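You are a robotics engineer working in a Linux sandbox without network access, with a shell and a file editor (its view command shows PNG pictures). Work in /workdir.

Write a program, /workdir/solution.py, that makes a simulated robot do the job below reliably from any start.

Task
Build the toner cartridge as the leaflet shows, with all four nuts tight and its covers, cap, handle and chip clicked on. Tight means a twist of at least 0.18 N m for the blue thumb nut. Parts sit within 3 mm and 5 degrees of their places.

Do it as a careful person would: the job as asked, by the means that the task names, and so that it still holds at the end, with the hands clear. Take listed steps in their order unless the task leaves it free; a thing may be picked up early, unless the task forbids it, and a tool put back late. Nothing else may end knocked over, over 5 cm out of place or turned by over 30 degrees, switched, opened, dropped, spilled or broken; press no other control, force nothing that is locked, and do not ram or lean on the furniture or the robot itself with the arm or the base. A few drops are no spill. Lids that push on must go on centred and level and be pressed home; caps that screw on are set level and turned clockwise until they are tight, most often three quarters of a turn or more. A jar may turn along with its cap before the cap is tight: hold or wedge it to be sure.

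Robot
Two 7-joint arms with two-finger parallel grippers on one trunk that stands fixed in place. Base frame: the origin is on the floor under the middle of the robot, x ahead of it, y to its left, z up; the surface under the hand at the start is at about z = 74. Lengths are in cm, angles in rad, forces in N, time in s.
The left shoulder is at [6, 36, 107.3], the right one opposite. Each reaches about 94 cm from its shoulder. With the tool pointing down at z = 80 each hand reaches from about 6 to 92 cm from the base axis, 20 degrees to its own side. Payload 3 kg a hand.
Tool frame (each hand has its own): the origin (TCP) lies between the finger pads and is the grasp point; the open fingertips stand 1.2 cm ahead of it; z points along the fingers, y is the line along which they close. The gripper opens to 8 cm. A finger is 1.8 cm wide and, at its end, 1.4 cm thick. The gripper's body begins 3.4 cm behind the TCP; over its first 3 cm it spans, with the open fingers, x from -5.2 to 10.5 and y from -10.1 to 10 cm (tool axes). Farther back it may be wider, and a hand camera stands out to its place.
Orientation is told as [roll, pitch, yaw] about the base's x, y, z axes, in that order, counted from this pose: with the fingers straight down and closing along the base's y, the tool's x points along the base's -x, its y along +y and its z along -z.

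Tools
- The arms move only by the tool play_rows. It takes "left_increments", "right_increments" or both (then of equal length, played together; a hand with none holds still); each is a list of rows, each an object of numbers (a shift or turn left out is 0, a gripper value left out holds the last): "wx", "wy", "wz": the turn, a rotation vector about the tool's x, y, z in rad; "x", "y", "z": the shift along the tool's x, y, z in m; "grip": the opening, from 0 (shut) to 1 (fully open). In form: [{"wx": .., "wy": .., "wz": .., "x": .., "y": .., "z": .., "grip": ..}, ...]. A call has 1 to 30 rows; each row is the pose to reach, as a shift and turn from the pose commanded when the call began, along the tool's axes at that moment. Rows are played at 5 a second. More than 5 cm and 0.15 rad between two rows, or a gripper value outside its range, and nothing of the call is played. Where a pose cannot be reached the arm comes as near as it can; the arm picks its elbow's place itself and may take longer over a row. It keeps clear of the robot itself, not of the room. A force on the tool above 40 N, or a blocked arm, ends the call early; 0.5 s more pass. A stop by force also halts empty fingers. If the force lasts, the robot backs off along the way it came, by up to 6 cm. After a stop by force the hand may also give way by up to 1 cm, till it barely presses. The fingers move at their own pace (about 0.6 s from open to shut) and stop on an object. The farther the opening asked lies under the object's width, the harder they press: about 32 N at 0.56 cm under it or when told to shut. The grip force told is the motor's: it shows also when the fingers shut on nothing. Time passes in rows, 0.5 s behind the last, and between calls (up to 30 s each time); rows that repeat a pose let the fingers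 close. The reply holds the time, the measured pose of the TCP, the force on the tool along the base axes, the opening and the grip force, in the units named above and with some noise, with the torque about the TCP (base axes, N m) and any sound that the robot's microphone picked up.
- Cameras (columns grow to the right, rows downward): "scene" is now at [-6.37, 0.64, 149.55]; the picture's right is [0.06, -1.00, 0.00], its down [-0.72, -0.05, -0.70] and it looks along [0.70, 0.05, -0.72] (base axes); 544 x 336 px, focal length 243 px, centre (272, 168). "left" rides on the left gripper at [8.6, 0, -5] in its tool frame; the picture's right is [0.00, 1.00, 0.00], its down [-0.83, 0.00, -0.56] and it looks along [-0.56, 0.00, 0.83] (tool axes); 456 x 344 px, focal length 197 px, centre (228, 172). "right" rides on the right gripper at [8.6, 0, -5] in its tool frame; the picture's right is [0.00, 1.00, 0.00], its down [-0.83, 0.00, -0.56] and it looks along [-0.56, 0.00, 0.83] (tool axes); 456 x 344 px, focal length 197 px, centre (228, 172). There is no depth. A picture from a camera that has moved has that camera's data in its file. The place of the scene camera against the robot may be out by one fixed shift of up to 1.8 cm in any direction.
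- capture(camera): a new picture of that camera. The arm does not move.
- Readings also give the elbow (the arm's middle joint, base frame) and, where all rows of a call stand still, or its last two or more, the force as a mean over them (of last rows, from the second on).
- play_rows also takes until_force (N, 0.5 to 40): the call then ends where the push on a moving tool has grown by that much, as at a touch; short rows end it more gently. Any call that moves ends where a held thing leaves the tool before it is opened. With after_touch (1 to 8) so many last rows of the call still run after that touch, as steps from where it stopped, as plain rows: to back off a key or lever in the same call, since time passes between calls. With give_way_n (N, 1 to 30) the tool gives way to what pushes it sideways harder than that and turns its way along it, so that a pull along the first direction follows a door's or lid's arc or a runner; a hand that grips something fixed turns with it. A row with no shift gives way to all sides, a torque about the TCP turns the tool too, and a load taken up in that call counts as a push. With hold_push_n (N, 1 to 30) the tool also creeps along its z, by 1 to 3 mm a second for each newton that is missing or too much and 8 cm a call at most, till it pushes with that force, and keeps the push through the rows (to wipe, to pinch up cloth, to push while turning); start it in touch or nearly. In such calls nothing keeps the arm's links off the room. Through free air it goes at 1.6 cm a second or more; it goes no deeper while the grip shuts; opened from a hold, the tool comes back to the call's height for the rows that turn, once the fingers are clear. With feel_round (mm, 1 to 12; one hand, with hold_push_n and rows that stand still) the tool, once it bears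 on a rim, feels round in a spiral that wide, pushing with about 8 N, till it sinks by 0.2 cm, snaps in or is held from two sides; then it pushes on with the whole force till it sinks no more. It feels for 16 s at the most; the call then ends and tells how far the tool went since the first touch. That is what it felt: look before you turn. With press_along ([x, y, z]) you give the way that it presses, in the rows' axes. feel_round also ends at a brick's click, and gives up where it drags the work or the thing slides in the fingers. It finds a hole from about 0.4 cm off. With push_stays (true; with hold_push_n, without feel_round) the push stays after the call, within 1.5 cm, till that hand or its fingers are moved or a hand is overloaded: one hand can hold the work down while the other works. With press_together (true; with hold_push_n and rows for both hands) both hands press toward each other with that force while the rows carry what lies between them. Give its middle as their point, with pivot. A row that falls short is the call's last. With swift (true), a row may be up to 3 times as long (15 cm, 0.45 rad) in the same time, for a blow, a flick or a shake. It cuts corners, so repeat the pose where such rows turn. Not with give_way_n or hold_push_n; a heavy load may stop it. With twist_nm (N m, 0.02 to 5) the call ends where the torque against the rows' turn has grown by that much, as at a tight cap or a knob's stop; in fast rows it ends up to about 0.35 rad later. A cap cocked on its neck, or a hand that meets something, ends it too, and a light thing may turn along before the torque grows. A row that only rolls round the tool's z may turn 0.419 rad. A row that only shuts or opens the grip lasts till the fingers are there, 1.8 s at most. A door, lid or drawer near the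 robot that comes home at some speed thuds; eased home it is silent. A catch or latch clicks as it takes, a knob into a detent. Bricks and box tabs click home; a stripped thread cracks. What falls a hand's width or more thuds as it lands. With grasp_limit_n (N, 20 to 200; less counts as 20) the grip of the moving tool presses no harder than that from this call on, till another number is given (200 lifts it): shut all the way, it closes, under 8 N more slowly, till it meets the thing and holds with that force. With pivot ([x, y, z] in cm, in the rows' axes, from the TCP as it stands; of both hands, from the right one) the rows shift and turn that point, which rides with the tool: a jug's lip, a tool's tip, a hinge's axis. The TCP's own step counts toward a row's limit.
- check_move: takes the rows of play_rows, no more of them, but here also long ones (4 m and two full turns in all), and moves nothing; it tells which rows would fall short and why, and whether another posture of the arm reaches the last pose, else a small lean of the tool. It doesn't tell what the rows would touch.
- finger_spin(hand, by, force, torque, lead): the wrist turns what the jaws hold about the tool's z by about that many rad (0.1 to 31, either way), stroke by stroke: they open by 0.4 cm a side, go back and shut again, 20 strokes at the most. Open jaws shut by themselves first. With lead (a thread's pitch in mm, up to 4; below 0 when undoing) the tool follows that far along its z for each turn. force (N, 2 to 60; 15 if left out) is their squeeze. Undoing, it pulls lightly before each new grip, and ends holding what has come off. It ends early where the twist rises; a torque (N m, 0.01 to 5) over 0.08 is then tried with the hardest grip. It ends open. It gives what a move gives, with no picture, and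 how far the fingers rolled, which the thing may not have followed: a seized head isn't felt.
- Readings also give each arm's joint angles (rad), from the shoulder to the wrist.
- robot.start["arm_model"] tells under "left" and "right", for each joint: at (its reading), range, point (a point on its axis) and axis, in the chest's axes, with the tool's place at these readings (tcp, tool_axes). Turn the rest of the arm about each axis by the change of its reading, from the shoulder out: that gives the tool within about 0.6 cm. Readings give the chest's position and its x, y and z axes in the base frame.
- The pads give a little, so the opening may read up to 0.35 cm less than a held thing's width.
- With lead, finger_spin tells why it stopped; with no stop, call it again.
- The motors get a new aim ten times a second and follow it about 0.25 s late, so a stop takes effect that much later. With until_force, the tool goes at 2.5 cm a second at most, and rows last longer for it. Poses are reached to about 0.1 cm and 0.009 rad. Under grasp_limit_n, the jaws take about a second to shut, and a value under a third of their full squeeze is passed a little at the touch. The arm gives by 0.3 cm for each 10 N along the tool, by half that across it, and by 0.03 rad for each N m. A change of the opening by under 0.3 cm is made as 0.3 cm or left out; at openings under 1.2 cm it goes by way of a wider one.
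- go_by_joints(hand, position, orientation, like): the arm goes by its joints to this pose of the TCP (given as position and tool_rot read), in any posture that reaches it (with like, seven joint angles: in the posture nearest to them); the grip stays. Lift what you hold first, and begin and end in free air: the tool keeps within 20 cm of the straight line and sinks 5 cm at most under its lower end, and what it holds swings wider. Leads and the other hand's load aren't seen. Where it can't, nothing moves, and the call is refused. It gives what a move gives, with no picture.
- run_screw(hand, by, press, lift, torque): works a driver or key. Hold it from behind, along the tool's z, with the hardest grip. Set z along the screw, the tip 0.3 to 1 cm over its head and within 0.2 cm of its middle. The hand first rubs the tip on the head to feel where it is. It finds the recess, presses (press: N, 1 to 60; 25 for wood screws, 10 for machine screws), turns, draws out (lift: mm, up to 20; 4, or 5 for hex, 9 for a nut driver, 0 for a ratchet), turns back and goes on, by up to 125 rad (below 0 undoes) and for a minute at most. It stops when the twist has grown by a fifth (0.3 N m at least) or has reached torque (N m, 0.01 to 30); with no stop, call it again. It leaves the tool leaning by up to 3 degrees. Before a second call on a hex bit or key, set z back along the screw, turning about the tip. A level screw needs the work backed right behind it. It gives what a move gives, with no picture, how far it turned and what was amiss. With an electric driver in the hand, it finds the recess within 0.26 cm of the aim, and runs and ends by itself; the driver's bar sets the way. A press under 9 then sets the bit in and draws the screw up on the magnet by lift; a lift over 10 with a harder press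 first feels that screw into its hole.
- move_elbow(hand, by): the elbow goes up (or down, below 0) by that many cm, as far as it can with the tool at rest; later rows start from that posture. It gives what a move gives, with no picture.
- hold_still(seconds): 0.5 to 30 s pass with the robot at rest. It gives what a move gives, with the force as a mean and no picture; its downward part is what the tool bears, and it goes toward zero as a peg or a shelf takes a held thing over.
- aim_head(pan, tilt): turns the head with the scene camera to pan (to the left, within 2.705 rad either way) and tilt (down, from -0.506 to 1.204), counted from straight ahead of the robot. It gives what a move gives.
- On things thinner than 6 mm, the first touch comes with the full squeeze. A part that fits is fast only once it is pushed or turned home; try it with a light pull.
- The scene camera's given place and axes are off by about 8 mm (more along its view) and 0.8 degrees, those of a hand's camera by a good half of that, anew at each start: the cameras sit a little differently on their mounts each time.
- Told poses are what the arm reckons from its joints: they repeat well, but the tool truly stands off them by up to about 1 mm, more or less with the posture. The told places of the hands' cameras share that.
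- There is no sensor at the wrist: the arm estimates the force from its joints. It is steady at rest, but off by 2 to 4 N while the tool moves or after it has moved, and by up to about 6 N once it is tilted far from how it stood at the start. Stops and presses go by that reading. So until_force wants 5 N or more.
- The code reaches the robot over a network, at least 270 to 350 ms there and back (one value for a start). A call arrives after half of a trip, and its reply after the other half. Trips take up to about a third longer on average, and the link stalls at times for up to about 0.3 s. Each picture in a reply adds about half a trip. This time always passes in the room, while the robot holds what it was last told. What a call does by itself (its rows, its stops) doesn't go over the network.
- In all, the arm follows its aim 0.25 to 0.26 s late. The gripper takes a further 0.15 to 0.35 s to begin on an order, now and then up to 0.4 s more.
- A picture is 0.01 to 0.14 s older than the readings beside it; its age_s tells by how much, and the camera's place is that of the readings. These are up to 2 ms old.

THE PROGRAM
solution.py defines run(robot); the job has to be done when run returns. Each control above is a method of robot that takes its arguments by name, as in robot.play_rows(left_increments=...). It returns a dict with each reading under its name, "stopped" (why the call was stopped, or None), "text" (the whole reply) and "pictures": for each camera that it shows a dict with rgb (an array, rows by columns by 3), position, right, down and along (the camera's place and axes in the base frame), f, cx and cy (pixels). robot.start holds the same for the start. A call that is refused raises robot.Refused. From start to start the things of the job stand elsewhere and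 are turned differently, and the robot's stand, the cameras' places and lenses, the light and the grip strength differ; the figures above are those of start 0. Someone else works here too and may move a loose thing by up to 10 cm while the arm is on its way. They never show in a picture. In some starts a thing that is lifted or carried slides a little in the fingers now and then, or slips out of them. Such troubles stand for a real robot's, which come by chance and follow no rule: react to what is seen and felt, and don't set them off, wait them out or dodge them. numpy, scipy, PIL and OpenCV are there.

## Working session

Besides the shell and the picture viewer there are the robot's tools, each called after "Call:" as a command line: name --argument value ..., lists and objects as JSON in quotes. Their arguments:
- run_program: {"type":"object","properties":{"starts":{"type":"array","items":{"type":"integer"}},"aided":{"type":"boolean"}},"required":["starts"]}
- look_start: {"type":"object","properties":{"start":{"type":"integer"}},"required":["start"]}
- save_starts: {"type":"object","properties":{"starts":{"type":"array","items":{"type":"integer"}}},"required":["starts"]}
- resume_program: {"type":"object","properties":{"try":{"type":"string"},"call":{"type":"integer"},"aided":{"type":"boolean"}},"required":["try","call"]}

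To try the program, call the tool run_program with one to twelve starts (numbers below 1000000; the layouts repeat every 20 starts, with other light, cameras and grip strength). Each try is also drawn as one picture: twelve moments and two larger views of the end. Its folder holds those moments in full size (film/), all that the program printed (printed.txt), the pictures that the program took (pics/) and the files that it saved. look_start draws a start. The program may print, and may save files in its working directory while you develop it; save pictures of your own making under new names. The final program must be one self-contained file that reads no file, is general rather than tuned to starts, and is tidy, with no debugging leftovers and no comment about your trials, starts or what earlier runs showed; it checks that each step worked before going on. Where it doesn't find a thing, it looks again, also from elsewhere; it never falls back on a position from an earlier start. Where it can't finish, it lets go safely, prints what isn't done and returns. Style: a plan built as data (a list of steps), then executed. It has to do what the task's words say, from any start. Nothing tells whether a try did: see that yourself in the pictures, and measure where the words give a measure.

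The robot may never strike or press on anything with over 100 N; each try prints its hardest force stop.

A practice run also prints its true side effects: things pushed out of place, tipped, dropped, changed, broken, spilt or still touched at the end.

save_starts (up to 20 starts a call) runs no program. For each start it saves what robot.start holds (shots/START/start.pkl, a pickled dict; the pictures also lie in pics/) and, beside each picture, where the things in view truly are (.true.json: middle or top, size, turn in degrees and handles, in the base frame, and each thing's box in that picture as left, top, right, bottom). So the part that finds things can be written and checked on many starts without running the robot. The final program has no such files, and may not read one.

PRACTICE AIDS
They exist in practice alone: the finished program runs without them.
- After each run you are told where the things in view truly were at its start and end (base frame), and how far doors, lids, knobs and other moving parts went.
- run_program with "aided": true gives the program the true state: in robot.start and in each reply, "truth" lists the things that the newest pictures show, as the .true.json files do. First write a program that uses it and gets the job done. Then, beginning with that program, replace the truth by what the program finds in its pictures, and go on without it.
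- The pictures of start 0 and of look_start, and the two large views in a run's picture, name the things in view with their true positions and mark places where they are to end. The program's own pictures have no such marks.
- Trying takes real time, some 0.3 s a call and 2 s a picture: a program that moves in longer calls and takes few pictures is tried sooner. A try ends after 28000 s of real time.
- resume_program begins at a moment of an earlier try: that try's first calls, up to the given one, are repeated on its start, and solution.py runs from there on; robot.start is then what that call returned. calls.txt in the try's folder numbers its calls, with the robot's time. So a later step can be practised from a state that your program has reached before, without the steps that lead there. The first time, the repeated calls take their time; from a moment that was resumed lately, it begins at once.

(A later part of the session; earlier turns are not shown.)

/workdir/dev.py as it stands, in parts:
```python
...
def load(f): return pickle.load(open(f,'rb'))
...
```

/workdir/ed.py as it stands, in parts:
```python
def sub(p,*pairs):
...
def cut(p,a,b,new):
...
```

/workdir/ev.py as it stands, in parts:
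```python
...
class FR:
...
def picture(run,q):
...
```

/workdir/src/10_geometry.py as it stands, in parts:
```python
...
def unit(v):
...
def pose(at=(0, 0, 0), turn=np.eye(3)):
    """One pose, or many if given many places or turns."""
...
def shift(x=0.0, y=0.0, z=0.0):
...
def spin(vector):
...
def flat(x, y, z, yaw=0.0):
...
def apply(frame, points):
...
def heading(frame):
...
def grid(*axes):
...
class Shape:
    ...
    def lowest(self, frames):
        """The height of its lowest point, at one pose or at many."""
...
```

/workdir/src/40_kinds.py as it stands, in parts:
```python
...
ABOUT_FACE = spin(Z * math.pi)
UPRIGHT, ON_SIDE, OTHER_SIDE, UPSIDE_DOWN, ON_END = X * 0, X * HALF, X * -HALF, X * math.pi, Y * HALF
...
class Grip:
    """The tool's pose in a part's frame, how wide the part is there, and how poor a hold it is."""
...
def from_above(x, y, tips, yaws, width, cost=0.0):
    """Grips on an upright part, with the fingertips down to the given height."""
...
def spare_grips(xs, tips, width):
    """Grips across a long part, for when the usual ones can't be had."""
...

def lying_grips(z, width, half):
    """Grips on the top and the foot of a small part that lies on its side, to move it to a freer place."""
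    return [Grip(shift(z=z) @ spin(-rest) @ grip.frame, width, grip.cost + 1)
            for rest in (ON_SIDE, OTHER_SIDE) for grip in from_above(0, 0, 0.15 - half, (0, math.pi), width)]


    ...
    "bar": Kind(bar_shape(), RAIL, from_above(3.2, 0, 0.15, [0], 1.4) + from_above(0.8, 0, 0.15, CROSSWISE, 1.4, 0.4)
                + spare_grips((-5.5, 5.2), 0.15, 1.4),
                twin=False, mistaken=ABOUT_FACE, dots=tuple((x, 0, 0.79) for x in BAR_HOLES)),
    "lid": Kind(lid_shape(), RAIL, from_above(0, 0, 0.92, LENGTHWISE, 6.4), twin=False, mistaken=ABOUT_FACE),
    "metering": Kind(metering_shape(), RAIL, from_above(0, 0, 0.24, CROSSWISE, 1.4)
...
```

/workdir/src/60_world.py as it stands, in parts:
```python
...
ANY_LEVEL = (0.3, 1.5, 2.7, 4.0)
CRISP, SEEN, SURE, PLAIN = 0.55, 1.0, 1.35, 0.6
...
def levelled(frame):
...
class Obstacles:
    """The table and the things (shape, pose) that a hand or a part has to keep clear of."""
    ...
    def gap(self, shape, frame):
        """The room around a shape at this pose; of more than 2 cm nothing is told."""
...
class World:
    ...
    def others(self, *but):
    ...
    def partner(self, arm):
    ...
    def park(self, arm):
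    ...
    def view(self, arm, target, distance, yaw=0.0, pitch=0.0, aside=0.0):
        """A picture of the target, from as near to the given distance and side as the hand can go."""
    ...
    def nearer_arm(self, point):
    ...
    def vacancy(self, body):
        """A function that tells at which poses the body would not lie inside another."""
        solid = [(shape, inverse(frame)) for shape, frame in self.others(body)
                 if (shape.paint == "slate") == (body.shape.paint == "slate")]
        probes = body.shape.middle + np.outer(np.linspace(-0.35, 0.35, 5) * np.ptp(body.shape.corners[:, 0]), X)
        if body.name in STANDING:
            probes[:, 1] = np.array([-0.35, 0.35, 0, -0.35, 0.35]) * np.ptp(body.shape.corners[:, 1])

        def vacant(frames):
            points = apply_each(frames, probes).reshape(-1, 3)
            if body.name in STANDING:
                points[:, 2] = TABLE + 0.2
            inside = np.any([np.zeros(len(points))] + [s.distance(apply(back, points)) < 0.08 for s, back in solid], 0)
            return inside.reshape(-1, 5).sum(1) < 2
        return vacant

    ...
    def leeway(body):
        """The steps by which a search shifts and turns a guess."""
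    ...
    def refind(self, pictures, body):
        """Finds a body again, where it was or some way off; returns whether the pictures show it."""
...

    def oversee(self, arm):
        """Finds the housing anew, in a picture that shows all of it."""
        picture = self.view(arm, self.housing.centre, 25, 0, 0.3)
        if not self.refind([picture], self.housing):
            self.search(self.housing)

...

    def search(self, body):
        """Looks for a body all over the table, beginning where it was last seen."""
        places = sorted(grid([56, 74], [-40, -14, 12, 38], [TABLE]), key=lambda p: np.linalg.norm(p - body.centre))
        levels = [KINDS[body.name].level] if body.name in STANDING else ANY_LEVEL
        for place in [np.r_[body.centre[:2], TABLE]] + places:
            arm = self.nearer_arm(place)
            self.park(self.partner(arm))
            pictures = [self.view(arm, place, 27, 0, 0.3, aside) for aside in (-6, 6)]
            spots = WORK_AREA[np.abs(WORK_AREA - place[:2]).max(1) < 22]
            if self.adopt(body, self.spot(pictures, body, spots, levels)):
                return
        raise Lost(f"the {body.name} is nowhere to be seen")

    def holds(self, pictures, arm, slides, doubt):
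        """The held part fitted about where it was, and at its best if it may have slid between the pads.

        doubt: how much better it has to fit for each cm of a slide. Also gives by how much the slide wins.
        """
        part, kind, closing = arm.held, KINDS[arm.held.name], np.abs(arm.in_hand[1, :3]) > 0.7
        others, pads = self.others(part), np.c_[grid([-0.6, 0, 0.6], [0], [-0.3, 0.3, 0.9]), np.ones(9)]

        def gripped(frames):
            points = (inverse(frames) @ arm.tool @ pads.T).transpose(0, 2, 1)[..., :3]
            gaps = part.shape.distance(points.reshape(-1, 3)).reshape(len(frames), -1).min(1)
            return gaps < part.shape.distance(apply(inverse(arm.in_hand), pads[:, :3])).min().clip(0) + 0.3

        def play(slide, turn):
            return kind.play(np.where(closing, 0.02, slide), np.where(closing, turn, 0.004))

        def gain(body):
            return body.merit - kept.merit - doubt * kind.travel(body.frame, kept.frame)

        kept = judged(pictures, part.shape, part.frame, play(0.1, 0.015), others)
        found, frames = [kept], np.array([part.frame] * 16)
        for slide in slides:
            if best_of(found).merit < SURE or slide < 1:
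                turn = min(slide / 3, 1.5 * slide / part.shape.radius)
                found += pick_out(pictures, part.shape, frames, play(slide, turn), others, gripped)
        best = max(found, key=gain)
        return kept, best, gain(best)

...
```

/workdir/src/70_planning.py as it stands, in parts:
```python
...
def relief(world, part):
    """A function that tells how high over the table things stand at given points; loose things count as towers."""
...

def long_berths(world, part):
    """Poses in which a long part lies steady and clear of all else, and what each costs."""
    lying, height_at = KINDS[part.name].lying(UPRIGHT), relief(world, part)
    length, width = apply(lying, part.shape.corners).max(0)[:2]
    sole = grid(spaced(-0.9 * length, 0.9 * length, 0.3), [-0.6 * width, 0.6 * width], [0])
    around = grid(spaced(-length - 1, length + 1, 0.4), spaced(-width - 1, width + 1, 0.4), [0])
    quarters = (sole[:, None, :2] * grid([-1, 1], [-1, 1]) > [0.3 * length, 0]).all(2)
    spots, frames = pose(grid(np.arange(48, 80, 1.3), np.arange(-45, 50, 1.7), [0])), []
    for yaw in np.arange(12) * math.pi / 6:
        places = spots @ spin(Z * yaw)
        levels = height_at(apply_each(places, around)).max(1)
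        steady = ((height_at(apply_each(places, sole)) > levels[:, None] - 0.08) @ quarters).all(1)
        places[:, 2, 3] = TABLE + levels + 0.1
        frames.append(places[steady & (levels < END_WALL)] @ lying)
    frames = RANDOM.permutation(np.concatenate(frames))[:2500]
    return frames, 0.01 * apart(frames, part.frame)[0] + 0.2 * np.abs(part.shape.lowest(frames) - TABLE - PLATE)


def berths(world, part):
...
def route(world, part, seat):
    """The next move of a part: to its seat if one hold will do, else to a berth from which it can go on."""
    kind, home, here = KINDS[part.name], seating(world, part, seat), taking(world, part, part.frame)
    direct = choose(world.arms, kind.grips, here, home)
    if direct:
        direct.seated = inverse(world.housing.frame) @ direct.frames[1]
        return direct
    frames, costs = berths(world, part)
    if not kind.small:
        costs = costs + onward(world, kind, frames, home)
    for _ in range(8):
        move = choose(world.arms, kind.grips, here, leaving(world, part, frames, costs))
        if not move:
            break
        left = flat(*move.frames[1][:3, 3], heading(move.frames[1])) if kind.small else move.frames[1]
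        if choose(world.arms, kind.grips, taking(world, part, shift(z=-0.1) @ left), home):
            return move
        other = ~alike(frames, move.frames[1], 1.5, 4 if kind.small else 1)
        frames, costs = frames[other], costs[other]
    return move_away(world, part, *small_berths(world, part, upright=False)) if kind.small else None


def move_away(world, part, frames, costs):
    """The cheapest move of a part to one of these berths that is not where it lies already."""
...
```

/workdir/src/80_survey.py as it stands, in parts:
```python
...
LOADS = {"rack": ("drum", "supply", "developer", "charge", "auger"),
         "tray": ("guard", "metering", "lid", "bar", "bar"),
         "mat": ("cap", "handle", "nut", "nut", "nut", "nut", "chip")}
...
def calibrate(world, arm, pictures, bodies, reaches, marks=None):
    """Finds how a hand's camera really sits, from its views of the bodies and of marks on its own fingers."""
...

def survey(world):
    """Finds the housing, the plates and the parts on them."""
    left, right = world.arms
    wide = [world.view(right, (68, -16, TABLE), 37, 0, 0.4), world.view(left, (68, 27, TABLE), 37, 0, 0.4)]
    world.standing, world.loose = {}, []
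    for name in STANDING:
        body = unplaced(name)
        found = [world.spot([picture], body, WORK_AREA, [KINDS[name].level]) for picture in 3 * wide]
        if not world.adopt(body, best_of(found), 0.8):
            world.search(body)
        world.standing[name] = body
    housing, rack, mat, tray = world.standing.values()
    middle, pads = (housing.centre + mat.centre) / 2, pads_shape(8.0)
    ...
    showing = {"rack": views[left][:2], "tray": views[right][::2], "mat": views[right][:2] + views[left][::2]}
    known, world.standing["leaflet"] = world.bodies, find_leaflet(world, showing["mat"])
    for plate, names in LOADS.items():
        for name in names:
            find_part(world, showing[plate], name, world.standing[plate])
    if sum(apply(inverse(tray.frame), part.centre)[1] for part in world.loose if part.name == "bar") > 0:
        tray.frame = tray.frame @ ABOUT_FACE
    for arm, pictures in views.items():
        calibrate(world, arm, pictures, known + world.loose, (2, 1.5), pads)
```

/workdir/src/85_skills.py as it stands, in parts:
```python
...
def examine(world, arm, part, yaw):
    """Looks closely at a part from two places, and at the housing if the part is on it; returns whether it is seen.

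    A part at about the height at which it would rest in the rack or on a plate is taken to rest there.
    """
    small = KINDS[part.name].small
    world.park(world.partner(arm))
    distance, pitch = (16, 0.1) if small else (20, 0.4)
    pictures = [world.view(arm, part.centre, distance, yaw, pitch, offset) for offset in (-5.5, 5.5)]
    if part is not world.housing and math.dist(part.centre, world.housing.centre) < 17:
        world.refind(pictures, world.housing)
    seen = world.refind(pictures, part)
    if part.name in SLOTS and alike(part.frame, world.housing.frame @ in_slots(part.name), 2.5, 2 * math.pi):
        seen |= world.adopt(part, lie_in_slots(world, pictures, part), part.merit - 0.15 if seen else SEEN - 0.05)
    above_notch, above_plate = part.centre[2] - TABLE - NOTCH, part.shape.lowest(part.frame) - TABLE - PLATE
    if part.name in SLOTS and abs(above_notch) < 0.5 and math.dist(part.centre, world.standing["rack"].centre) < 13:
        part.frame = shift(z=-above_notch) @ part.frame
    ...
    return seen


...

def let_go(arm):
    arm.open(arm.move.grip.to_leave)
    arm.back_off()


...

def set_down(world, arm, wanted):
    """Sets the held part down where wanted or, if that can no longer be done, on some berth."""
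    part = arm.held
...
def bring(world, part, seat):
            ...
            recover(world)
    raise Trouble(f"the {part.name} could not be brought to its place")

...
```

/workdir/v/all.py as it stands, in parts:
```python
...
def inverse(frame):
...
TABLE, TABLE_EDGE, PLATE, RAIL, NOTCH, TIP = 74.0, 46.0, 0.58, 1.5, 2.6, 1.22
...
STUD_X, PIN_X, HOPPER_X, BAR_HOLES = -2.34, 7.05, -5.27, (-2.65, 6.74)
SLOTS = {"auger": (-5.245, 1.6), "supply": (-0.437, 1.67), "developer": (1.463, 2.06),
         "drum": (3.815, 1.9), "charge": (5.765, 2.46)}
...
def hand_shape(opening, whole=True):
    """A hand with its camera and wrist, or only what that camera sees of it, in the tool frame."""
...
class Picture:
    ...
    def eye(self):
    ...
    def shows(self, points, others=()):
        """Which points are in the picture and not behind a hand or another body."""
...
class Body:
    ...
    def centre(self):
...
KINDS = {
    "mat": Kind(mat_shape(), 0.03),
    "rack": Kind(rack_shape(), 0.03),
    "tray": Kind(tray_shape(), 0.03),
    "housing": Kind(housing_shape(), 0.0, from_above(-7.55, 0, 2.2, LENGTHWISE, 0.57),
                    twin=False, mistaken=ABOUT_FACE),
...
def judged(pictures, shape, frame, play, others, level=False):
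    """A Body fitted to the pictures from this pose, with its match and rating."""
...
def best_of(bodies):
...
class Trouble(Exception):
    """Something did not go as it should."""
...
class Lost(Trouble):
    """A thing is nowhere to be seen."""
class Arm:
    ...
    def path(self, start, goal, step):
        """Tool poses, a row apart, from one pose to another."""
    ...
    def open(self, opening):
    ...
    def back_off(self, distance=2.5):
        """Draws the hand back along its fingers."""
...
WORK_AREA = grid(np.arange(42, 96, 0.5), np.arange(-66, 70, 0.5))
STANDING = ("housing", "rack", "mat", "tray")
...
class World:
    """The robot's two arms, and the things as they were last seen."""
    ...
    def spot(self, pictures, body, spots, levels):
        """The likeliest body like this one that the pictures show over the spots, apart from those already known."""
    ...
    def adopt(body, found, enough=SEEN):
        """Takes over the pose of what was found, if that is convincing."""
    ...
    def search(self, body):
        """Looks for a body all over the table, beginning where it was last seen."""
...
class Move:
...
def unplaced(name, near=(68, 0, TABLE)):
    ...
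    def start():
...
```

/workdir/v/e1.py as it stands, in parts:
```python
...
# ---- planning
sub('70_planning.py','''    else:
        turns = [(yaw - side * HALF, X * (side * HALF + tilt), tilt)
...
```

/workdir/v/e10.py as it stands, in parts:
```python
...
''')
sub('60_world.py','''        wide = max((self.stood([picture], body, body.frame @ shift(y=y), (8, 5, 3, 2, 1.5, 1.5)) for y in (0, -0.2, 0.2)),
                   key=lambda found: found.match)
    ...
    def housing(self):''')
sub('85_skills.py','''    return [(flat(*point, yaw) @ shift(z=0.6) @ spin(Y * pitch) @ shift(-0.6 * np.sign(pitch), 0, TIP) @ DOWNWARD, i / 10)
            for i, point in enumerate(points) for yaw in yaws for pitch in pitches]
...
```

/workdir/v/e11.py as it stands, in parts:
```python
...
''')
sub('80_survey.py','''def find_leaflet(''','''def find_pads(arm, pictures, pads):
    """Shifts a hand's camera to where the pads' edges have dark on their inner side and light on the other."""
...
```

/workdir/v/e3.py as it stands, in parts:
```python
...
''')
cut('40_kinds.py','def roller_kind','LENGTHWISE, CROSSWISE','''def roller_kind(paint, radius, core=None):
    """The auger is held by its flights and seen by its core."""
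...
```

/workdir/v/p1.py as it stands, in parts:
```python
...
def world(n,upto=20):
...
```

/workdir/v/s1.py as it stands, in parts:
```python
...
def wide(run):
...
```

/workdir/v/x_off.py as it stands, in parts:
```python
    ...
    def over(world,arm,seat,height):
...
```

View /workdir/v/e.png

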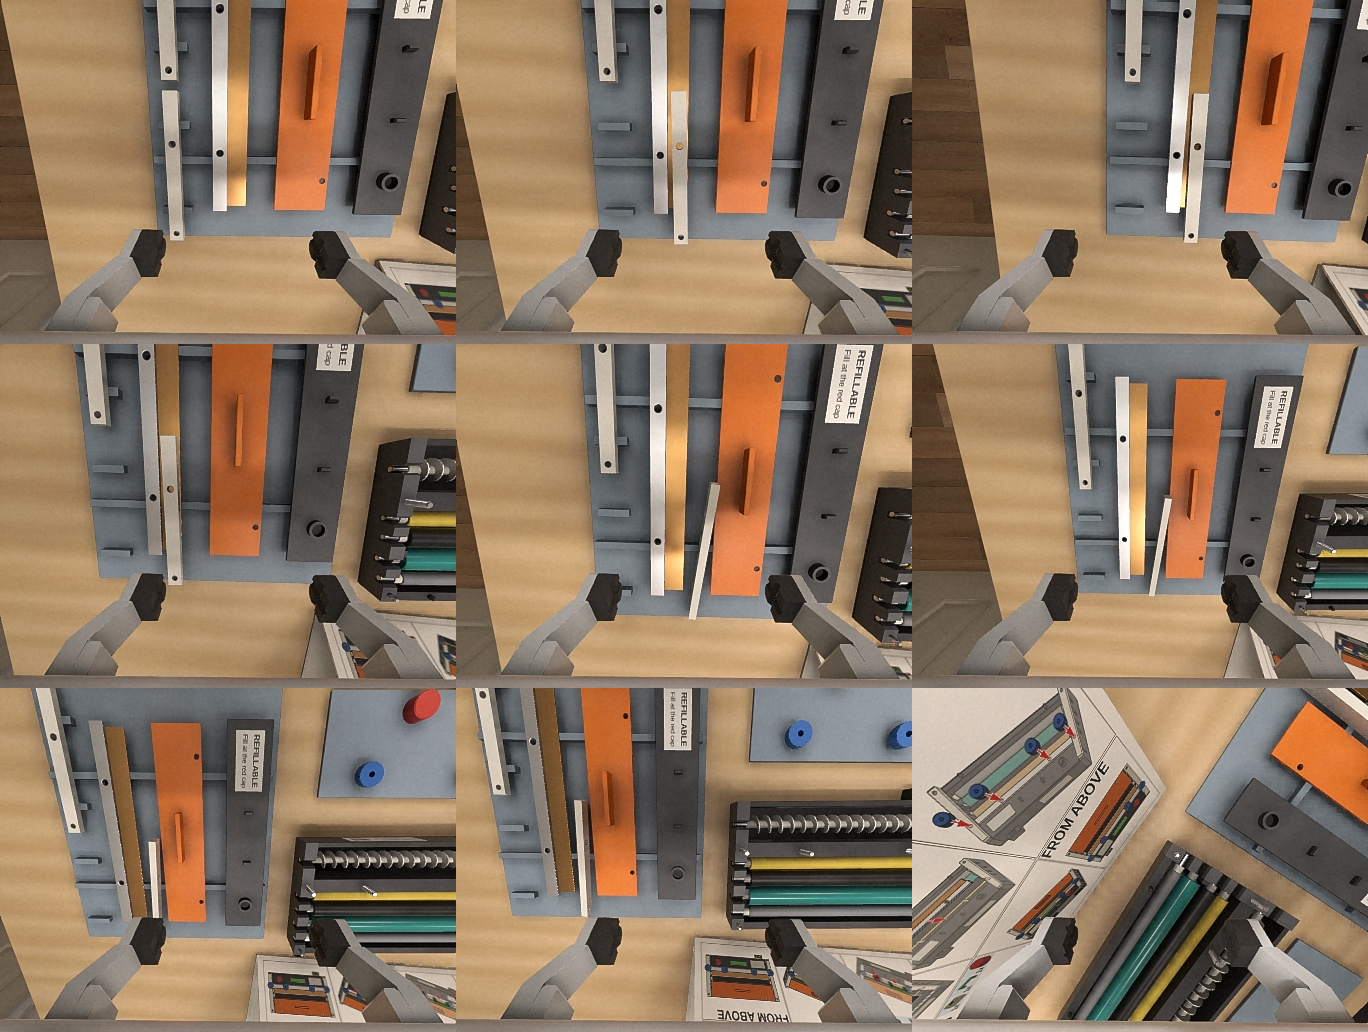

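```bash
cd /workdir && cp -r src old/src_ctx12
cat > v/s4.py <<'E'
# standing detection over all saved runs
import sys;sys.path.insert(0,'/workdir');sys.path.insert(0,'/workdir/v')
from s1 import *
import re
def truth(n):
    t=json.load(open(glob.glob(f'/workdir/shots/{n%20}/pics/*scene.true.json')[0]));t=t if isinstance(t,list) else t.get('things',t)
    g=lambda s:np.array([q['centre'] for q in t if s in q['name']][0][:2])
    return dict(housing=g('housing')+[.8,0],rack=g('developer'),tray=g('metering')+[0,5])
runs=[r for r in sorted(glob.glob('/workdir/runs/0[23]*')) if os.path.exists(r+'/pics/002_right.png') and os.path.exists(r+'/pics/004_left.png')]
if len(sys.argv)>3: runs=[r for r in runs if re.search(sys.argv[3],r)]
for run in runs[int(sys.argv[1])::2]:
    n=int(re.search(r'start(\d+)',run)[1]);ps=wide(run)
    if ps[0].eye[2]<105: continue
    for rep in range(int(sys.argv[2])):
        w=World(FR());s='';T=truth(n)
        for name in STANDING:
            body=unplaced(name)
            found=[w.spot([p],body,WORK_AREA,[KINDS[name].level]) for p in 3*ps]
            b=best_of(found);good=sum(f is not None and np.linalg.norm(f.centre[:2]-b.centre[:2])<2 for f in found)
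            bad=name in T and np.linalg.norm(b.centre[:2]-T[name])>5
            s+=f"{name} {b.match:.2f}/{b.rating:.2f} z{b.frame[2,3]-74:.1f} n{good}{' BAD' if bad else ''}; "
            w.adopt(body,b,0.8);w.standing[name]=body
        print(os.path.basename(run),s,flush=True)
E
python3 -c "
import json,glob
print(open(glob.glob('/workdir/shots/14/pics/*scene.true.json')[0]).read()[:400])"; python3 v/s4.py 0 3 start1014
```

```text
{"time_s": 0.0, "things": [{"name": "cartridge housing", "centre": [77.3, -1.7, 76.9], "size": [28.0, 17.3, 5.9], "yaw": -91.0, "tilt": 0, "foot_top_z": [74.0, 79.9], "handles": [[70.6, -1.7, 77.0]], "box": [241, 136, 311, 170]}, {"name": "toner auger", "centre": [70.5, 41.0, 76.6], "size": [27.8, 2.1, 2.1], "yaw": -1.0, "tilt": 0, "foot_top_z": [75.5, 77.6], "box": [157, 140, 180, 188]}, {"name":
035_start1014 housing 0.79/0.94 z-1.9 n6; rack 0.87/0.96 z1.1 n5; mat 0.81/0.93 z-1.7 n3; tray 0.71/0.70 z-0.5 n3 BAD; 
035_start1014 housing 0.79/0.94 z-1.9 n6; rack 0.87/0.96 z1.1 n3; mat 0.81/1.00 z-1.7 n3; tray 0.72/0.70 z-0.5 n3 BAD; 
035_start1014 housing 0.79/0.94 z-1.9 n6; rack 0.87/0.96 z1.1 n4; mat 0.81/1.00 z-1.7 n3; tray 0.68/0.71 z-0.6 n3 BAD; 
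```

```bash
cd /workdir && python3 - <<'E'
import json,glob,numpy as np
for f in sorted(glob.glob('runs/035_start1016/pics/*.json')):
    d=json.load(open(f)); n=f.split('/')[-1]
    k=int(n.split('_')[0])
    if k<610: continue
    p=np.array(d['position']);a=np.array(d['along']);t=p+a*(75-p[2])/a[2]
    print(n[:-5],np.round(p).astype(int).tolist(),np.round(t[:2]).astype(int).tolist(),end=' | ')
E
```

```text
613_left [55, 2, 90] [63, 2] | 615_left [55, 13, 90] [63, 13] | 617_left [44, -6, 90] [52, -6] | 619_left [43, 5, 90] [51, 5] | 621_left [45, -2, 90] [53, -2] | 623_left [45, 9, 90] [53, 9] | 629_left [58, -1, 89] [67, -1] | 633_left [58, -2, 86] [66, -1] | 648_left [59, -7, 93] [69, -7] | 650_left [59, 4, 93] [69, 4] | 652_left [47, -21, 89] [54, -20] | 654_left [45, -10, 89] [53, -9] | 660_left [58, -10, 88] [68, -10] | 663_left [58, -10, 86] [66, -10] | 674_left [56, -14, 93] [66, -14] | 676_left [59, -5, 93] [69, -5] | 
```

```bash
cd /workdir && python3 - <<'E'
import json,glob,numpy as np
for f in sorted(glob.glob('runs/035_start1016/pics/*.json')):
    d=json.load(open(f)); n=f.split('/')[-1]
    k=int(n.split('_')[0])
    if k<535 or k>620: continue
    p=np.array(d['position']);a=np.array(d['along']);t=p+a*(75-p[2])/a[2]
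    print(n[:-5],np.round(p).astype(int).tolist(),np.round(t[:2]).astype(int).tolist(),end=' | ')
E
python3 - <<'E'
import sys;sys.path.insert(0,'/workdir')
from ed import *
print(open('/workdir/ed.py').read())
E
```

```text
541_right [65, -10, 100] [70, -10] | 543_right [62, -2, 101] [67, -2] | 545_right [43, 4, 89] [51, 4] | 547_right [43, 15, 89] [51, 15] | 553_right [59, 15, 90] [51, 15] | 555_right [59, 4, 90] [51, 4] | 565_left [43, 4, 89] [51, 4] | 567_left [43, 15, 89] [51, 15] | 573_left [59, 15, 89] [51, 15] | 575_left [59, 4, 89] [51, 4] | 582_left [58, 15, 89] [51, 15] | 584_left [59, 4, 89] [51, 4] | 590_left [43, 4, 89] [51, 4] | 592_left [43, 15, 89] [51, 15] | 597_left [54, 8, 86] [62, 8] | 600_left [54, 8, 83] [60, 8] | 613_left [55, 2, 90] [63, 2] | 615_left [55, 13, 90] [63, 13] | 617_left [44, -6, 90] [52, -6] | 619_left [43, 5, 90] [51, 5] | def sub(p,*pairs):
    p='/workdir/src/'+p;s=open(p).read()
    for a,b in zip(pairs[::2],pairs[1::2]):
        assert s.count(a)>=1,(p,a);s=s.replace(a,b)
    open(p,'w').write(s)
def cut(p,a,b,new):
    p='/workdir/src/'+p;s=open(p).read();i=s.index(a);j=s.index(b,i+1) if b else len(s)
    open(p,'w').write(s[:i]+new+s[j:])
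```

```bash
cd /workdir && P=runs/035_start1016/pics; python3 m.py v/e.png 3 1.0 $P/545_right.png $P/555_right.png $P/565_left.png $P/575_left.png $P/584_left.png $P/590_left.png; python3 - <<'E'
import re
L=[l.split() for l in open('/workdir/runs/035_start1016/calls.txt')]
print(' '.join(f"{l[0]}:{l[1]}{l[3][0]}" for l in L[520:585]))
E
python3 - <<'E'
import sys;sys.path.insert(0,'/workdir')
from ed import *
sub('60_world.py','''        solid = [(shape, inverse(frame)) for shape, frame in self.others(body)
                 if (shape.paint == "slate") == (body.shape.paint == "slate")]''','''        solid = [(other.shape, inverse(levelled(other.frame) if other.name in STANDING else other.frame))
                 for other in self.bodies
                 if other is not body and (other.shape.paint == "slate") == (body.shape.paint == "slate")]''')
E
cd /workdir; (python3 v/s4.py 0 1 > v/s4_0.txt 2>&1 &) ; (python3 v/s4.py 1 1 > v/s4_1.txt 2>&1 &)
```

```text
521:1207.7p 522:1208.0c 523:1211.7p 524:1212.9p 525:1214.1p 526:1215.5p 527:1217.3p 528:1219.9p 529:1220.2c 530:1222.2p 531:1222.6c 532:1226.8p 533:1228.1p 534:1230.2p 535:1236.6p 536:1238.3p 537:1238.7c 538:1240.5p 539:1240.9c 540:1245.1p 541:1247.0p 542:1248.4p 543:1251.0p 544:1251.4c 545:1254.1p 546:1254.4c 547:1256.5p 548:1257.8p 549:1259.5p 550:1261.5p 551:1278.6p 552:1279.8p 553:1281.1p 554:1282.3p 555:1283.5p 556:1285.4p 557:1287.0p 558:1288.8p 559:1289.1c 560:1290.9p 561:1291.3c 562:1296.0p 563:1296.3c 564:1298.3p 565:1298.7c 566:1302.4p 567:1302.7c 568:1304.6p 569:1304.9c 570:1308.2p 571:1309.5p 572:1311.4p 573:1313.3p 574:1315.6p 575:1316.0c 576:1319.1p 577:1320.3p 578:1320.6c 579:1323.2p 580:1324.5p 581:1326.1p 582:1328.2p 583:1329.4p 584:1330.7p 585:1331.9p
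```

View /workdir/v/e.png

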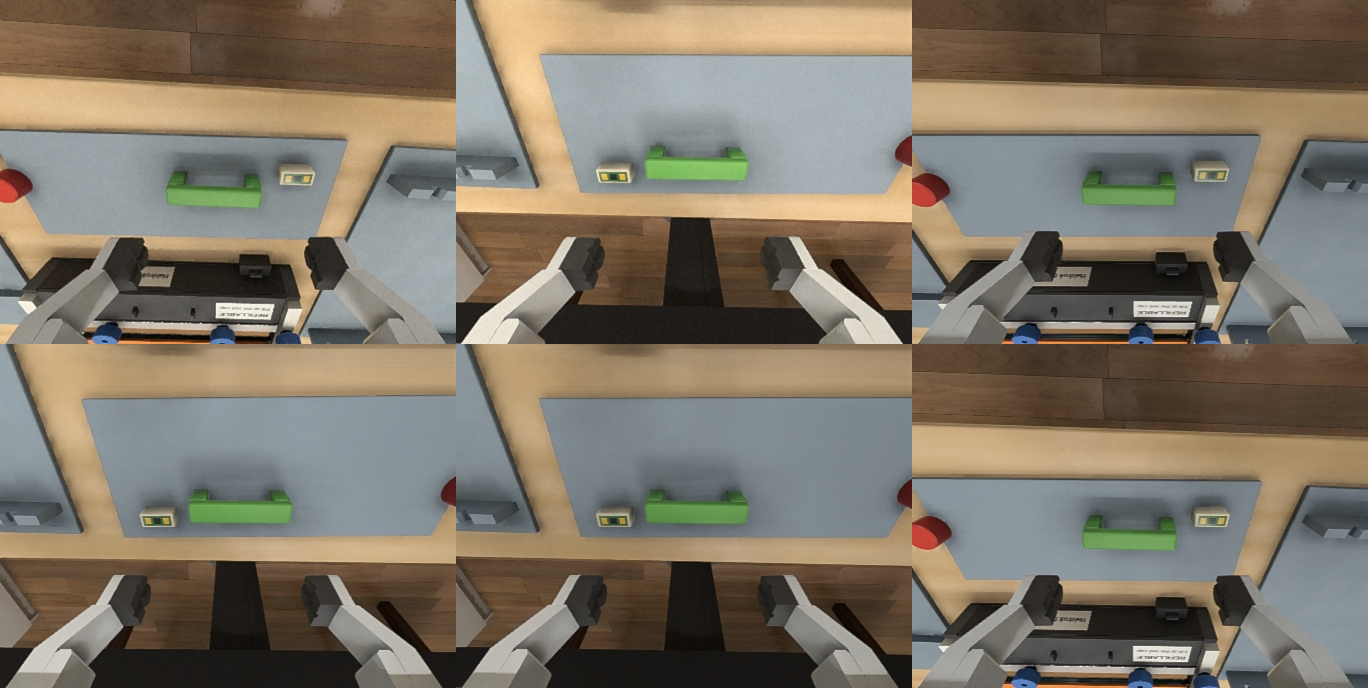

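```bash
cd /workdir && P=runs/035_start1016/pics; ls $P/*.png | awk -F/ '{print $NF}' | awk -F_ '$1>250 && $1<420' | tr '\n' ' '; python3 m.py v/e.png 2 1.0 $P/009_right.png $P/014_left.png; cat v/s4_?.txt | cut -c1-170
```

```text
255_right.png 257_right.png 261_right.png 263_right.png 270_right.png 272_right.png 275_right.png 279_right.png 281_right.png 283_right.png 285_right.png 293_right.png 295_right.png 301_right.png 304_right.png 313_right.png 315_right.png 317_right.png 319_right.png 325_right.png 327_right.png 333_right.png 335_right.png 337_right.png 340_right.png 345_right.png 348_right.png 356_right.png 358_right.png 360_right.png 362_right.png 365_left.png 367_left.png 375_left.png 381_left.png 383_left.png 389_left.png 393_left.png 400_left.png 402_left.png 404_left.png 411_right.png 020_start30 housing 0.85/1.17 z0.3 n6; rack 0.88/0.94 z0.0 n3; mat 0.84/1.04 z0.5 n6; tray 0.64/0.54 z0.7 n3; 
020_start31 housing 0.82/0.96 z0.6 n6; rack 0.78/0.88 z0.7 n3; mat 0.85/0.99 z0.7 n6; tray 0.65/0.54 z-0.2 n3; Traceback (most recent call last):
  File "/workdir/m.py", line 14, in <module>
    montage(sys.argv[4:],out,cols,scale)
    ~~~~~~~^^^^^^^^^^^^^^^^^^^^^^^^^^^^^
  File "/workdir/m.py", line 4, in montage
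    ims=[Image.open(f).convert('RGB') for f in files]
         ~~~~~~~~~~^^^
    fp = builtins.open(filename, "rb")
FileNotFoundError: [Errno 2] No such file or directory: 'runs/035_start1016/pics/014_left.png'
```

View /workdir/v/e.png

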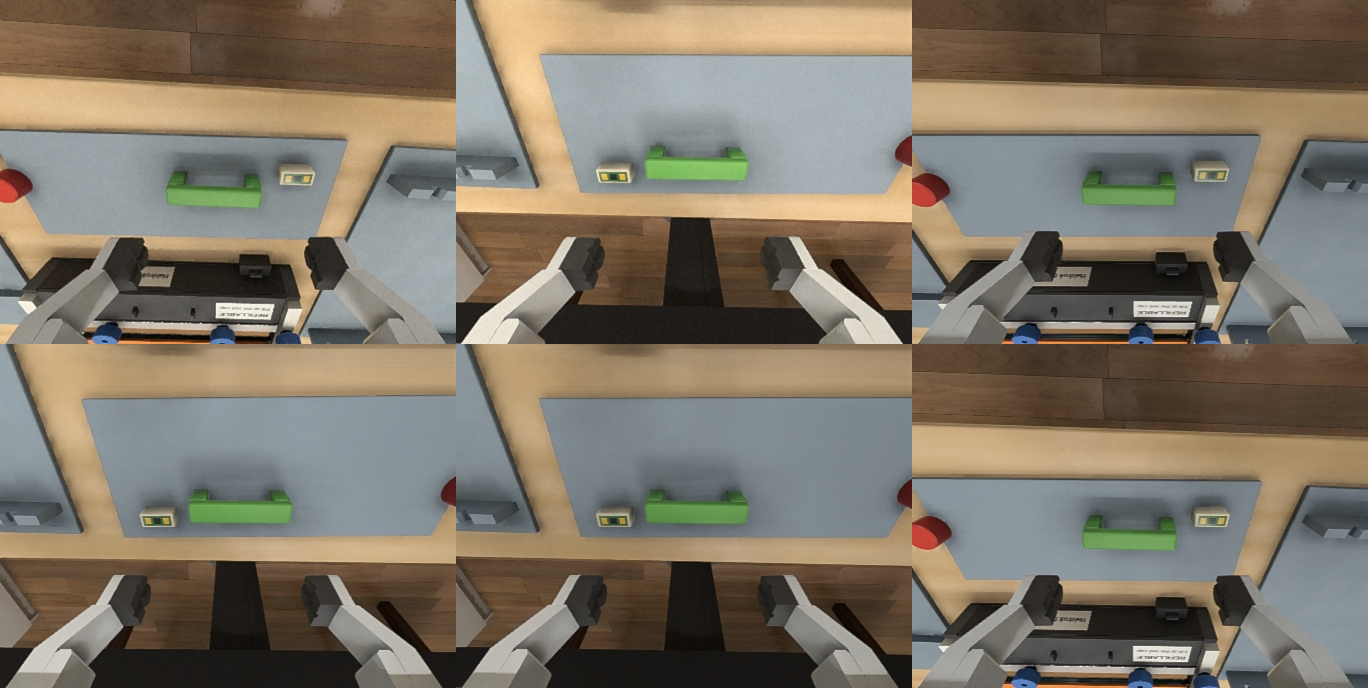

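```bash
cd /workdir && P=runs/035_start1016/pics; python3 m.py v/e.png 3 1.0 $P/002_right.png $P/261_right.png $P/283_right.png $P/317_right.png $P/365_left.png $P/381_left.png
```

```text
(no output)
```

View /workdir/v/e.png

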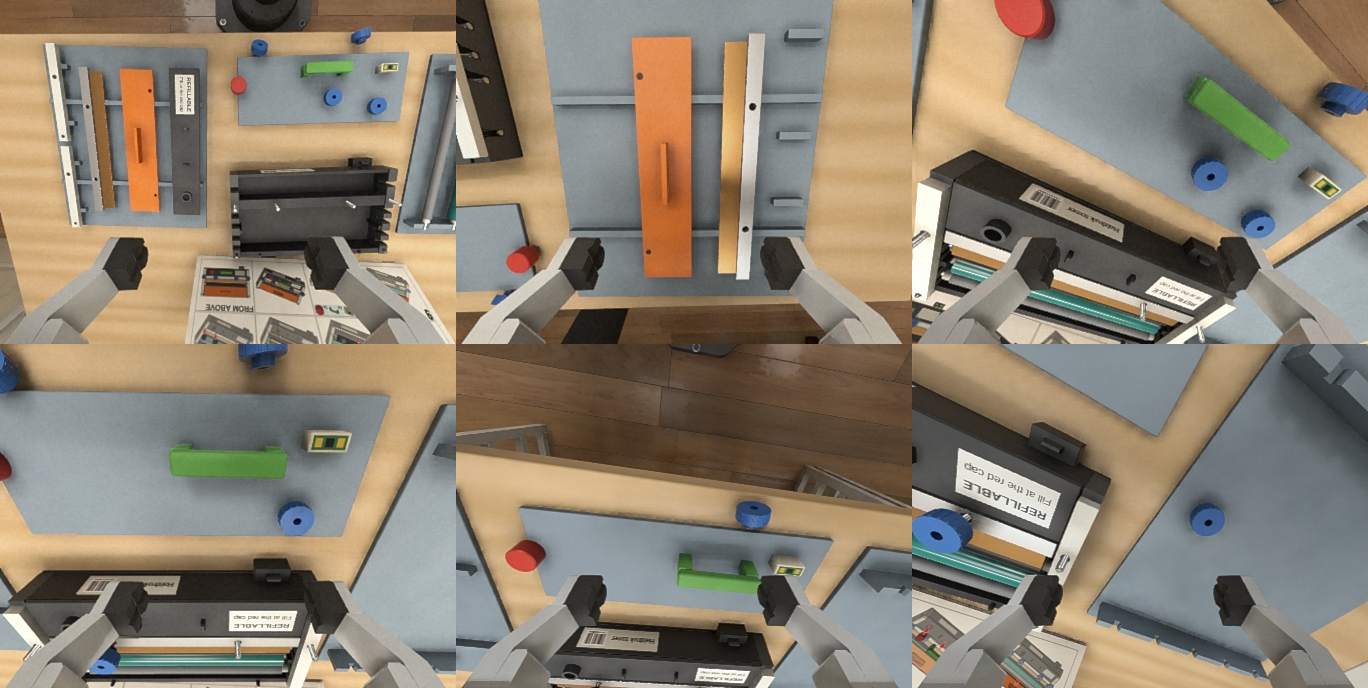

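```bash
cd /workdir; cat v/s4_?.txt | wc -l; grep BAD v/s4_?.txt; cat v/s4_?.txt | awk '{print $1,$(NF-2),$(NF-1),$NF}' | sort -k2 | head -12; pgrep -f s4.py; grep -h "leaflet \[" runs/03[023]*/log.txt | python3 -c "
import sys,re,collections,numpy as np
d=collections.defaultdict(list)
for l in sys.stdin:
    for n,m in re.findall(r'([a-z]+) (\d\.\d\d) ',l): d[n].append(float(m))
for n,v in d.items(): print(n,len(v),np.percentile(v,[0,10,50,100]).round(2))
"
```

```text
22
020_start34 0.61/0.56 z-0.3 n3;
020_start36 0.62/0.66 z0.6 n3;
020_start30 0.64/0.54 z0.7 n3;
021_start57 0.65/0.53 z-1.2 n3;
020_start31 0.65/0.54 z-0.2 n3;
020_start38 0.67/0.52 z0.5 n3;
020_start37 0.68/0.46 z0.1 n2;
028_start48 0.68/0.50 z-0.8 n3;
026_start45 0.68/0.53 z-0.3 n3;
020_start32 0.68/0.58 z-0.1 n3;
026_start51 0.69/0.46 z0.3 n2;
021_start43 0.69/0.47 z0.2 n3;
13460
13462
housing 20 [1.68 1.85 2.   2.12]
rack 20 [1.69 1.78 1.84 1.96]
mat 20 [1.78 1.84 1.91 2.06]
tray 20 [1.11 1.32 1.45 1.56]
leaflet 20 [0. 0. 0. 0.]
drum 20 [0.96 1.22 1.76 1.89]
supply 20 [0.89 0.91 1.   1.07]
developer 20 [0.74 0.81 0.9  1.71]
charge 20 [1.48 1.52 1.69 1.77]
auger 20 [0.6  0.6  0.7  0.83]
guard 20 [1.87 2.03 2.14 2.3 ]
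metering 20 [1.85 1.9  1.97 2.07]
lid 20 [1.68 1.93 2.04 2.14]
bar 40 [1.21 1.94 2.09 2.24]
cap 20 [1.96 2.05 2.16 2.28]
handle 20 [1.62 1.74 1.81 1.95]
nut 80 [0.98 1.78 2.08 2.17]
chip 20 [1.27 1.46 1.67 2.03]
```

```bash
cd /workdir && grep -h " search " runs/0[23]*/log.txt | cut -c1-110 | head -30; grep -h " refind " runs/03[0-3]*/log.txt | python3 -c "
import sys,re,collections,numpy as np
d=collections.defaultdict(list)
for l in sys.stdin:
    m=re.search(r'#\d+ (\w+) (True|False) (-?\d\.\d\d)/(-?\d\.\d\d)',l)
    if m and m[2]=='True': d[m[1]].append(float(m[3])+float(m[4]))
for n,v in d.items(): print(n,len(v),np.percentile(v,[0,10,50,100]).round(2))
"; sed -n 1,120p src/10_geometry.py
```

```text
[9 16] search tray 1.30 [46.25, 2.35, 73.33] err 
[432 904]   search TROUBLE the housing is nowhere to be seen
[664 1467] search lid 1.74 [69.67, 1.28, 78.71] err[-0.03, -0.12, 0.01] cpu1.5
[244 482]   search housing 1.59 [72.2, 4.2, 76.52] err[0.2, 0.2, -0.38] cpu3.0
housing 341 [0.81 1.33 1.56 2.13]
auger 43 [1.29 1.4  1.46 1.64]
supply 41 [1.63 1.73 1.88 2.  ]
developer 48 [1.08 1.11 1.3  1.71]
charge 43 [1.19 1.42 1.66 1.94]
drum 46 [1.5  1.57 1.74 1.91]
bar 54 [1.72 1.95 2.13 2.27]
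lid 27 [1.38 1.52 1.67 2.06]
metering 27 [1.46 1.6  1.97 2.23]
nut 105 [1.56 1.83 2.05 2.22]
guard 28 [1.84 2.01 2.17 2.27]
chip 37 [1.33 1.46 1.62 2.04]
handle 27 [1.7  1.74 1.84 1.94]
cap 24 [2.05 2.09 2.2  2.38]
"""Builds the toner cartridge of the leaflet with two arms.

Every thing is known by its shape and colours and is found in the pictures of the hand cameras.
PLAN, at the end, lists the steps. Lengths are in cm, angles in rad; a pose is a 4 x 4 matrix.
"""
import contextlib
import functools
import itertools
import math
from dataclasses import dataclass
from typing import Callable, NamedTuple

import cv2
import numpy as np
from scipy import ndimage
from scipy.spatial import cKDTree
from scipy.spatial.transform import Rotation

# ---------------------------------------------------------------- poses

X, Y, Z = np.eye(3)
HALF = math.pi / 2
RANDOM = np.random.default_rng(0)


def unit(v):
    return v / np.maximum(np.linalg.norm(v, axis=-1, keepdims=True), 1e-9)


def wrap(angle):
    return (angle + math.pi) % (2 * math.pi) - math.pi


def pose(at=(0, 0, 0), turn=np.eye(3)):
    """One pose, or many if given many places or turns."""
    at, turn = np.asarray(at, float), np.asarray(turn, float)
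    out = np.tile(np.eye(4), np.broadcast_shapes(at.shape[:-1], turn.shape[:-2]) + (1, 1))
    out[..., :3, 3], out[..., :3, :3] = at, turn
    return out


def shift(x=0.0, y=0.0, z=0.0):
    return pose((x, y, z))


def spin(vector):
    return pose(turn=Rotation.from_rotvec(vector).as_matrix())


def flat(x, y, z, yaw=0.0):
    return shift(x, y, z) @ spin(Z * yaw)


def inverse(frame):
    return np.linalg.inv(frame)


def apply(frame, points):
    return np.asarray(points, float) @ frame[:3, :3].T + frame[:3, 3]


def apply_each(frames, points):
    """The same points in each of many frames."""
    return points @ frames[:, :3, :3].transpose(0, 2, 1) + frames[:, None, :3, 3]


def twist(frame):
    """Shift and rotation vector of a pose."""
    return np.r_[frame[:3, 3], Rotation.from_matrix(frame[:3, :3]).as_rotvec()]


def untwist(six):
    return pose(six[..., :3]) @ spin(six[..., 3:])


def heading(frame):
    return math.atan2(frame[1, 0], frame[0, 0])


def turn_between(a, b):
    """The shortest turn that takes direction a to direction b."""
    return spin(unit(np.cross(a, b)) * math.acos(np.clip(np.dot(a, b), -1, 1)))


def slant(frame):
    """Angle between a pose's z and the vertical."""
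    return np.arccos(np.clip(frame[..., 2, 2], -1, 1))


def apart(a, b):
    """Distance and angle between two poses."""
    trace = (a[..., :3, :3] * b[..., :3, :3]).sum((-2, -1))
    return np.linalg.norm(a[..., :3, 3] - b[..., :3, 3], axis=-1), np.arccos(np.clip((trace - 1) / 2, -1, 1))


def alike(a, b, distance, angle):
    gap, turn = apart(a, b)
    return (gap < distance) & (turn < angle)


def spaced(low, high, step):
    count = max(1, int(round((high - low) / step)))
    return low + (np.arange(count) + 0.5) * (high - low) / count


def grid(*axes):
    return np.stack(np.meshgrid(*axes, indexing="ij"), -1).reshape(-1, len(axes))


def some(count, total):
    """So many indices, spread evenly over a total."""
    return np.linspace(0, total - 1, count).round().astype(int)


# ---------------------------------------------------------------- shapes

# Each paint: two tints (log red / green, log blue / green) between which it lies, how far it
# strays from them, and the range of its log brightness.
PALETTE = {
    "slate": ((-0.07, 0.045), (-0.05, 0.025), 0.025, 3.9, 5.3),
```

```bash
cd /workdir && python3 - <<'E'
import sys;sys.path.insert(0,'/workdir')
from ed import *
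# search: best of all places unless sure
cut('60_world.py','    def search(self, body):','    def holds(','''    def search(self, body):
        """Looks for a body all over the table, beginning where it was last seen.

        Only a sure find ends the search early; else the best counts, and a near one counts for more.
        """
        last, finds = np.r_[body.centre[:2], TABLE], []
        places = sorted(grid([56, 74], [-40, -14, 12, 38], [TABLE]), key=lambda place: math.dist(place, last))
        levels = [KINDS[body.name].level] if body.name in STANDING else ANY_LEVEL
        for place in [last] + places:
            arm = self.nearer_arm(place)
            self.park(self.partner(arm))
            pictures = [self.view(arm, place, 27, 0, 0.3, aside) for aside in (-6, 6)]
            found = self.spot(pictures, body, WORK_AREA[np.abs(WORK_AREA - place[:2]).max(1) < 22], levels)
            if self.adopt(body, found, SURE + 0.1):
                return
            finds += [found] if found and found.merit > SEEN else []
        if not finds:
            raise Lost(f"the {body.name} is nowhere to be seen")
        self.adopt(body, max(finds, key=lambda found: found.merit - 0.005 * math.dist(found.centre, last)))

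''')
sub('60_world.py','''    def oversee(self, arm):''','''    def follow(self, pictures, body):
        """Finds a loose body anew if the pictures show its place plainly, but not the body."""
        others, probes = self.others(body), apply(body.frame, body.shape.corners)
        if any(picture.shows(probes).all() for picture in pictures):
            if judged(pictures, body.shape, body.frame, 0.3 * self.leeway(body), others).merit < SEEN:
                self.refind(pictures, body)

    def oversee(self, arm):''')
sub('85_skills.py','''    """Looks closely at a part from two places, and at the housing if the part is on it; returns whether it is seen.
''','''    """Looks closely at a part from two places, and at what is near it; returns whether it is seen.
''','''    above_notch, above_plate =''','''    for other in world.loose:
        if other is not part and other.name not in SLOTS and math.dist(other.centre, part.centre) < 16:
            world.follow(pictures, other)
    above_notch, above_plate =''',
'''    raise Trouble(f"the {part.name} could not be brought to its place")''','''    if part.merit < SURE:
        world.search(part)
    raise Trouble(f"the {part.name} could not be brought to its place")''',
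'''             0.5, 7)
    let_go(arm)
''','''             0.5, 7)
    if is_on_edge(part):
        return tip_over(world, arm)
    let_go(arm)
''','''def set_down(world, arm, wanted):''','''def tip_over(world, arm, opening=2.6):
    """Lets go of a bar that stands on its narrow side, and tips it flat with an upward stroke of one fingertip."""
    part, foot = arm.held, arm.held.shape.lowest(arm.held.frame)
    arm.open(opening)
    level = shift(z=foot + 0.7 - hand_shape(opening).lowest(arm.aim)) @ arm.aim
    obstacles, across = Obstacles(world.others(part)), unit(arm.aim[:3, 1] * [1, 1, 0])
    way = max((across, -across), key=lambda way: obstacles.gap(hand_shape(opening), pose(2 * way) @ level))
    start = pose((opening / 2 - 0.55) * way) @ level
    arm.play(arm.path(arm.aim, start, 0.3) + arm.path(start, pose(1.3 * way + 0.8 * Z) @ start, 0.15), until_force=8)
    arm.back_off()
    part.frame = flat(*(part.centre + 1.1 * way)[:2], foot, heading(part.frame))


def set_down(world, arm, wanted):''')
sub('40_kinds.py','''def lying_grips(z, width, half):
    """Grips on the top and the foot of a small part that lies on its side, to move it to a freer place."""
    return [Grip(shift(z=z) @ spin(-rest) @ grip.frame, width, grip.cost + 1)
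            for rest in (ON_SIDE, OTHER_SIDE) for grip in from_above(0, 0, 0.15 - half, (0, math.pi), width)]
''','''def lying_grips(z, width, half, x=0.0):
    """Grips on the top and the foot of a part that lies on its side, to move it to a freer place."""
    return [Grip(shift(z=z) @ spin(-rest) @ grip.frame, width, grip.cost + 1 + 0.1 * abs(x))
            for rest in (ON_SIDE, OTHER_SIDE) for grip in from_above(x, 0, 0.15 - half, (0, math.pi), width)]
''','''                + spare_grips((-5.5, 5.2), 0.15, 1.4),
                twin=False,''','''                + spare_grips((-5.5, 5.2), 0.15, 1.4)
                + [grip for x in (0, -4.5, 4.5) for half in (0.65, 0.2) for grip in lying_grips(0.395, 0.79, half, x)],
                (UPRIGHT, ON_SIDE, OTHER_SIDE), twin=False,''',
'''twin=False, mistaken=ABOUT_FACE, dots=tuple((x, 0, 0.79) for x in BAR_HOLES)),''','''twin=False, mistaken=ABOUT_FACE,
                dots=tuple((x, 0, 0.79) for x in BAR_HOLES)),''')
sub('70_planning.py','''def long_berths(world, part):
    """Poses in which a long part lies steady and clear of all else, and what each costs."""
    lying, height_at = KINDS[part.name].lying(UPRIGHT), relief(world, part)
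    length, width = apply(lying, part.shape.corners).max(0)[:2]
''','''def is_on_edge(part):
    """Whether a part is a bar on its narrow side."""
    return part.name == "bar" and abs(part.frame[2, 1]) > 0.7


def long_berths(world, part):
    """Poses in which a long part lies steady and clear of all else, and what each costs.

    A bar on its narrow side stays so, with room to be tipped over.
    """
    rest, room = (ON_SIDE * np.sign(part.frame[2, 1]), 2.0) if is_on_edge(part) else (UPRIGHT, 0.0)
    lying, height_at = KINDS[part.name].lying(rest), relief(world, part)
    length, width = apply(lying, part.shape.corners).max(0)[:2] + [0, room]
''','''    frames, costs = berths(world, part)
    if not kind.small:
''','''    frames, costs = berths(world, part)
    if is_on_edge(part):
        return move_away(world, part, frames, costs)
    if not kind.small:
''')
sub('80_survey.py','''def survey(world):
    """Finds the housing, the plates and the parts on them."""
    left, right = world.arms
    wide = [world.view(right, (68, -16, TABLE), 37, 0, 0.4), world.view(left, (68, 27, TABLE), 37, 0, 0.4)]
''','''def look_round(world, aside):
    """Finds the housing, the plates and the parts on them."""
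    left, right = world.arms
    wide = [world.view(arm, (68, y, TABLE), 37, 0, 0.4, aside) for arm, y in ((right, -16), (left, 27))]
''','''        calibrate(world, arm, pictures, known + world.loose, (2, 1.5), pads)
''','''        calibrate(world, arm, pictures, known + world.loose, (2, 1.5), pads)


def survey(world):
    """Looks round, and again from other places while several parts are missing. The rest is sought when needed."""
    mounts = [arm.mount for arm in world.arms]
    for aside in (0, -6, 6):
        world.left.mount, world.right.mount = mounts
        look_round(world, aside)
        if len(world.loose) >= sum(map(len, LOADS.values())) - 2:
            return
''')
E
python3 build.py; cat v/s4_?.txt | wc -l; grep BAD v/s4_?.txt; sed -n 120,308p src/10_geometry.py | grep -n "corners\|def " 
```

```text
2359 lines
44
27:    def __init__(self, paint="black", step=0.5):
33:    def line(self, a, b):
39:    def loop(self, xs, ys, zs):
41:        corners = grid(*[np.atleast_1d(v) for v in (xs, ys, zs)])
43:            self.line(corners[a], corners[b])
46:    def circle(self, centre, axis, radius):
52:    def ring(self, centre, axis, radius):
56:    def coat(self, points, paint):
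59:    def label(self, xs, ys, zs, paint):
66:    def box(self, xs, ys, zs, edges="all", paint=None):
79:    def rod(self, centre, axis, span, radius, rims=(0, 1), outlined=True, paint=None):
89:    def add(self, other, frame):
101:    def edges(self, eye):
114:    def hides(self, eye, points, grow=-0.03):
133:    def distance(self, points):
145:    def corners(self):
146:        """The corners of its boxes and points on the rims of its rods."""
152:    def middle(self):
153:        return (self.corners.min(0) + self.corners.max(0)) / 2
156:    def radius(self):
157:        return float(np.linalg.norm(np.ptp(self.corners, axis=0))) / 2
159:    def lowest(self, frames):
161:        return (frames[..., 2, :3] @ self.corners.T).min(-1) + frames[..., 2, 3]
163:    def sketch(self, direction, count=64):
```

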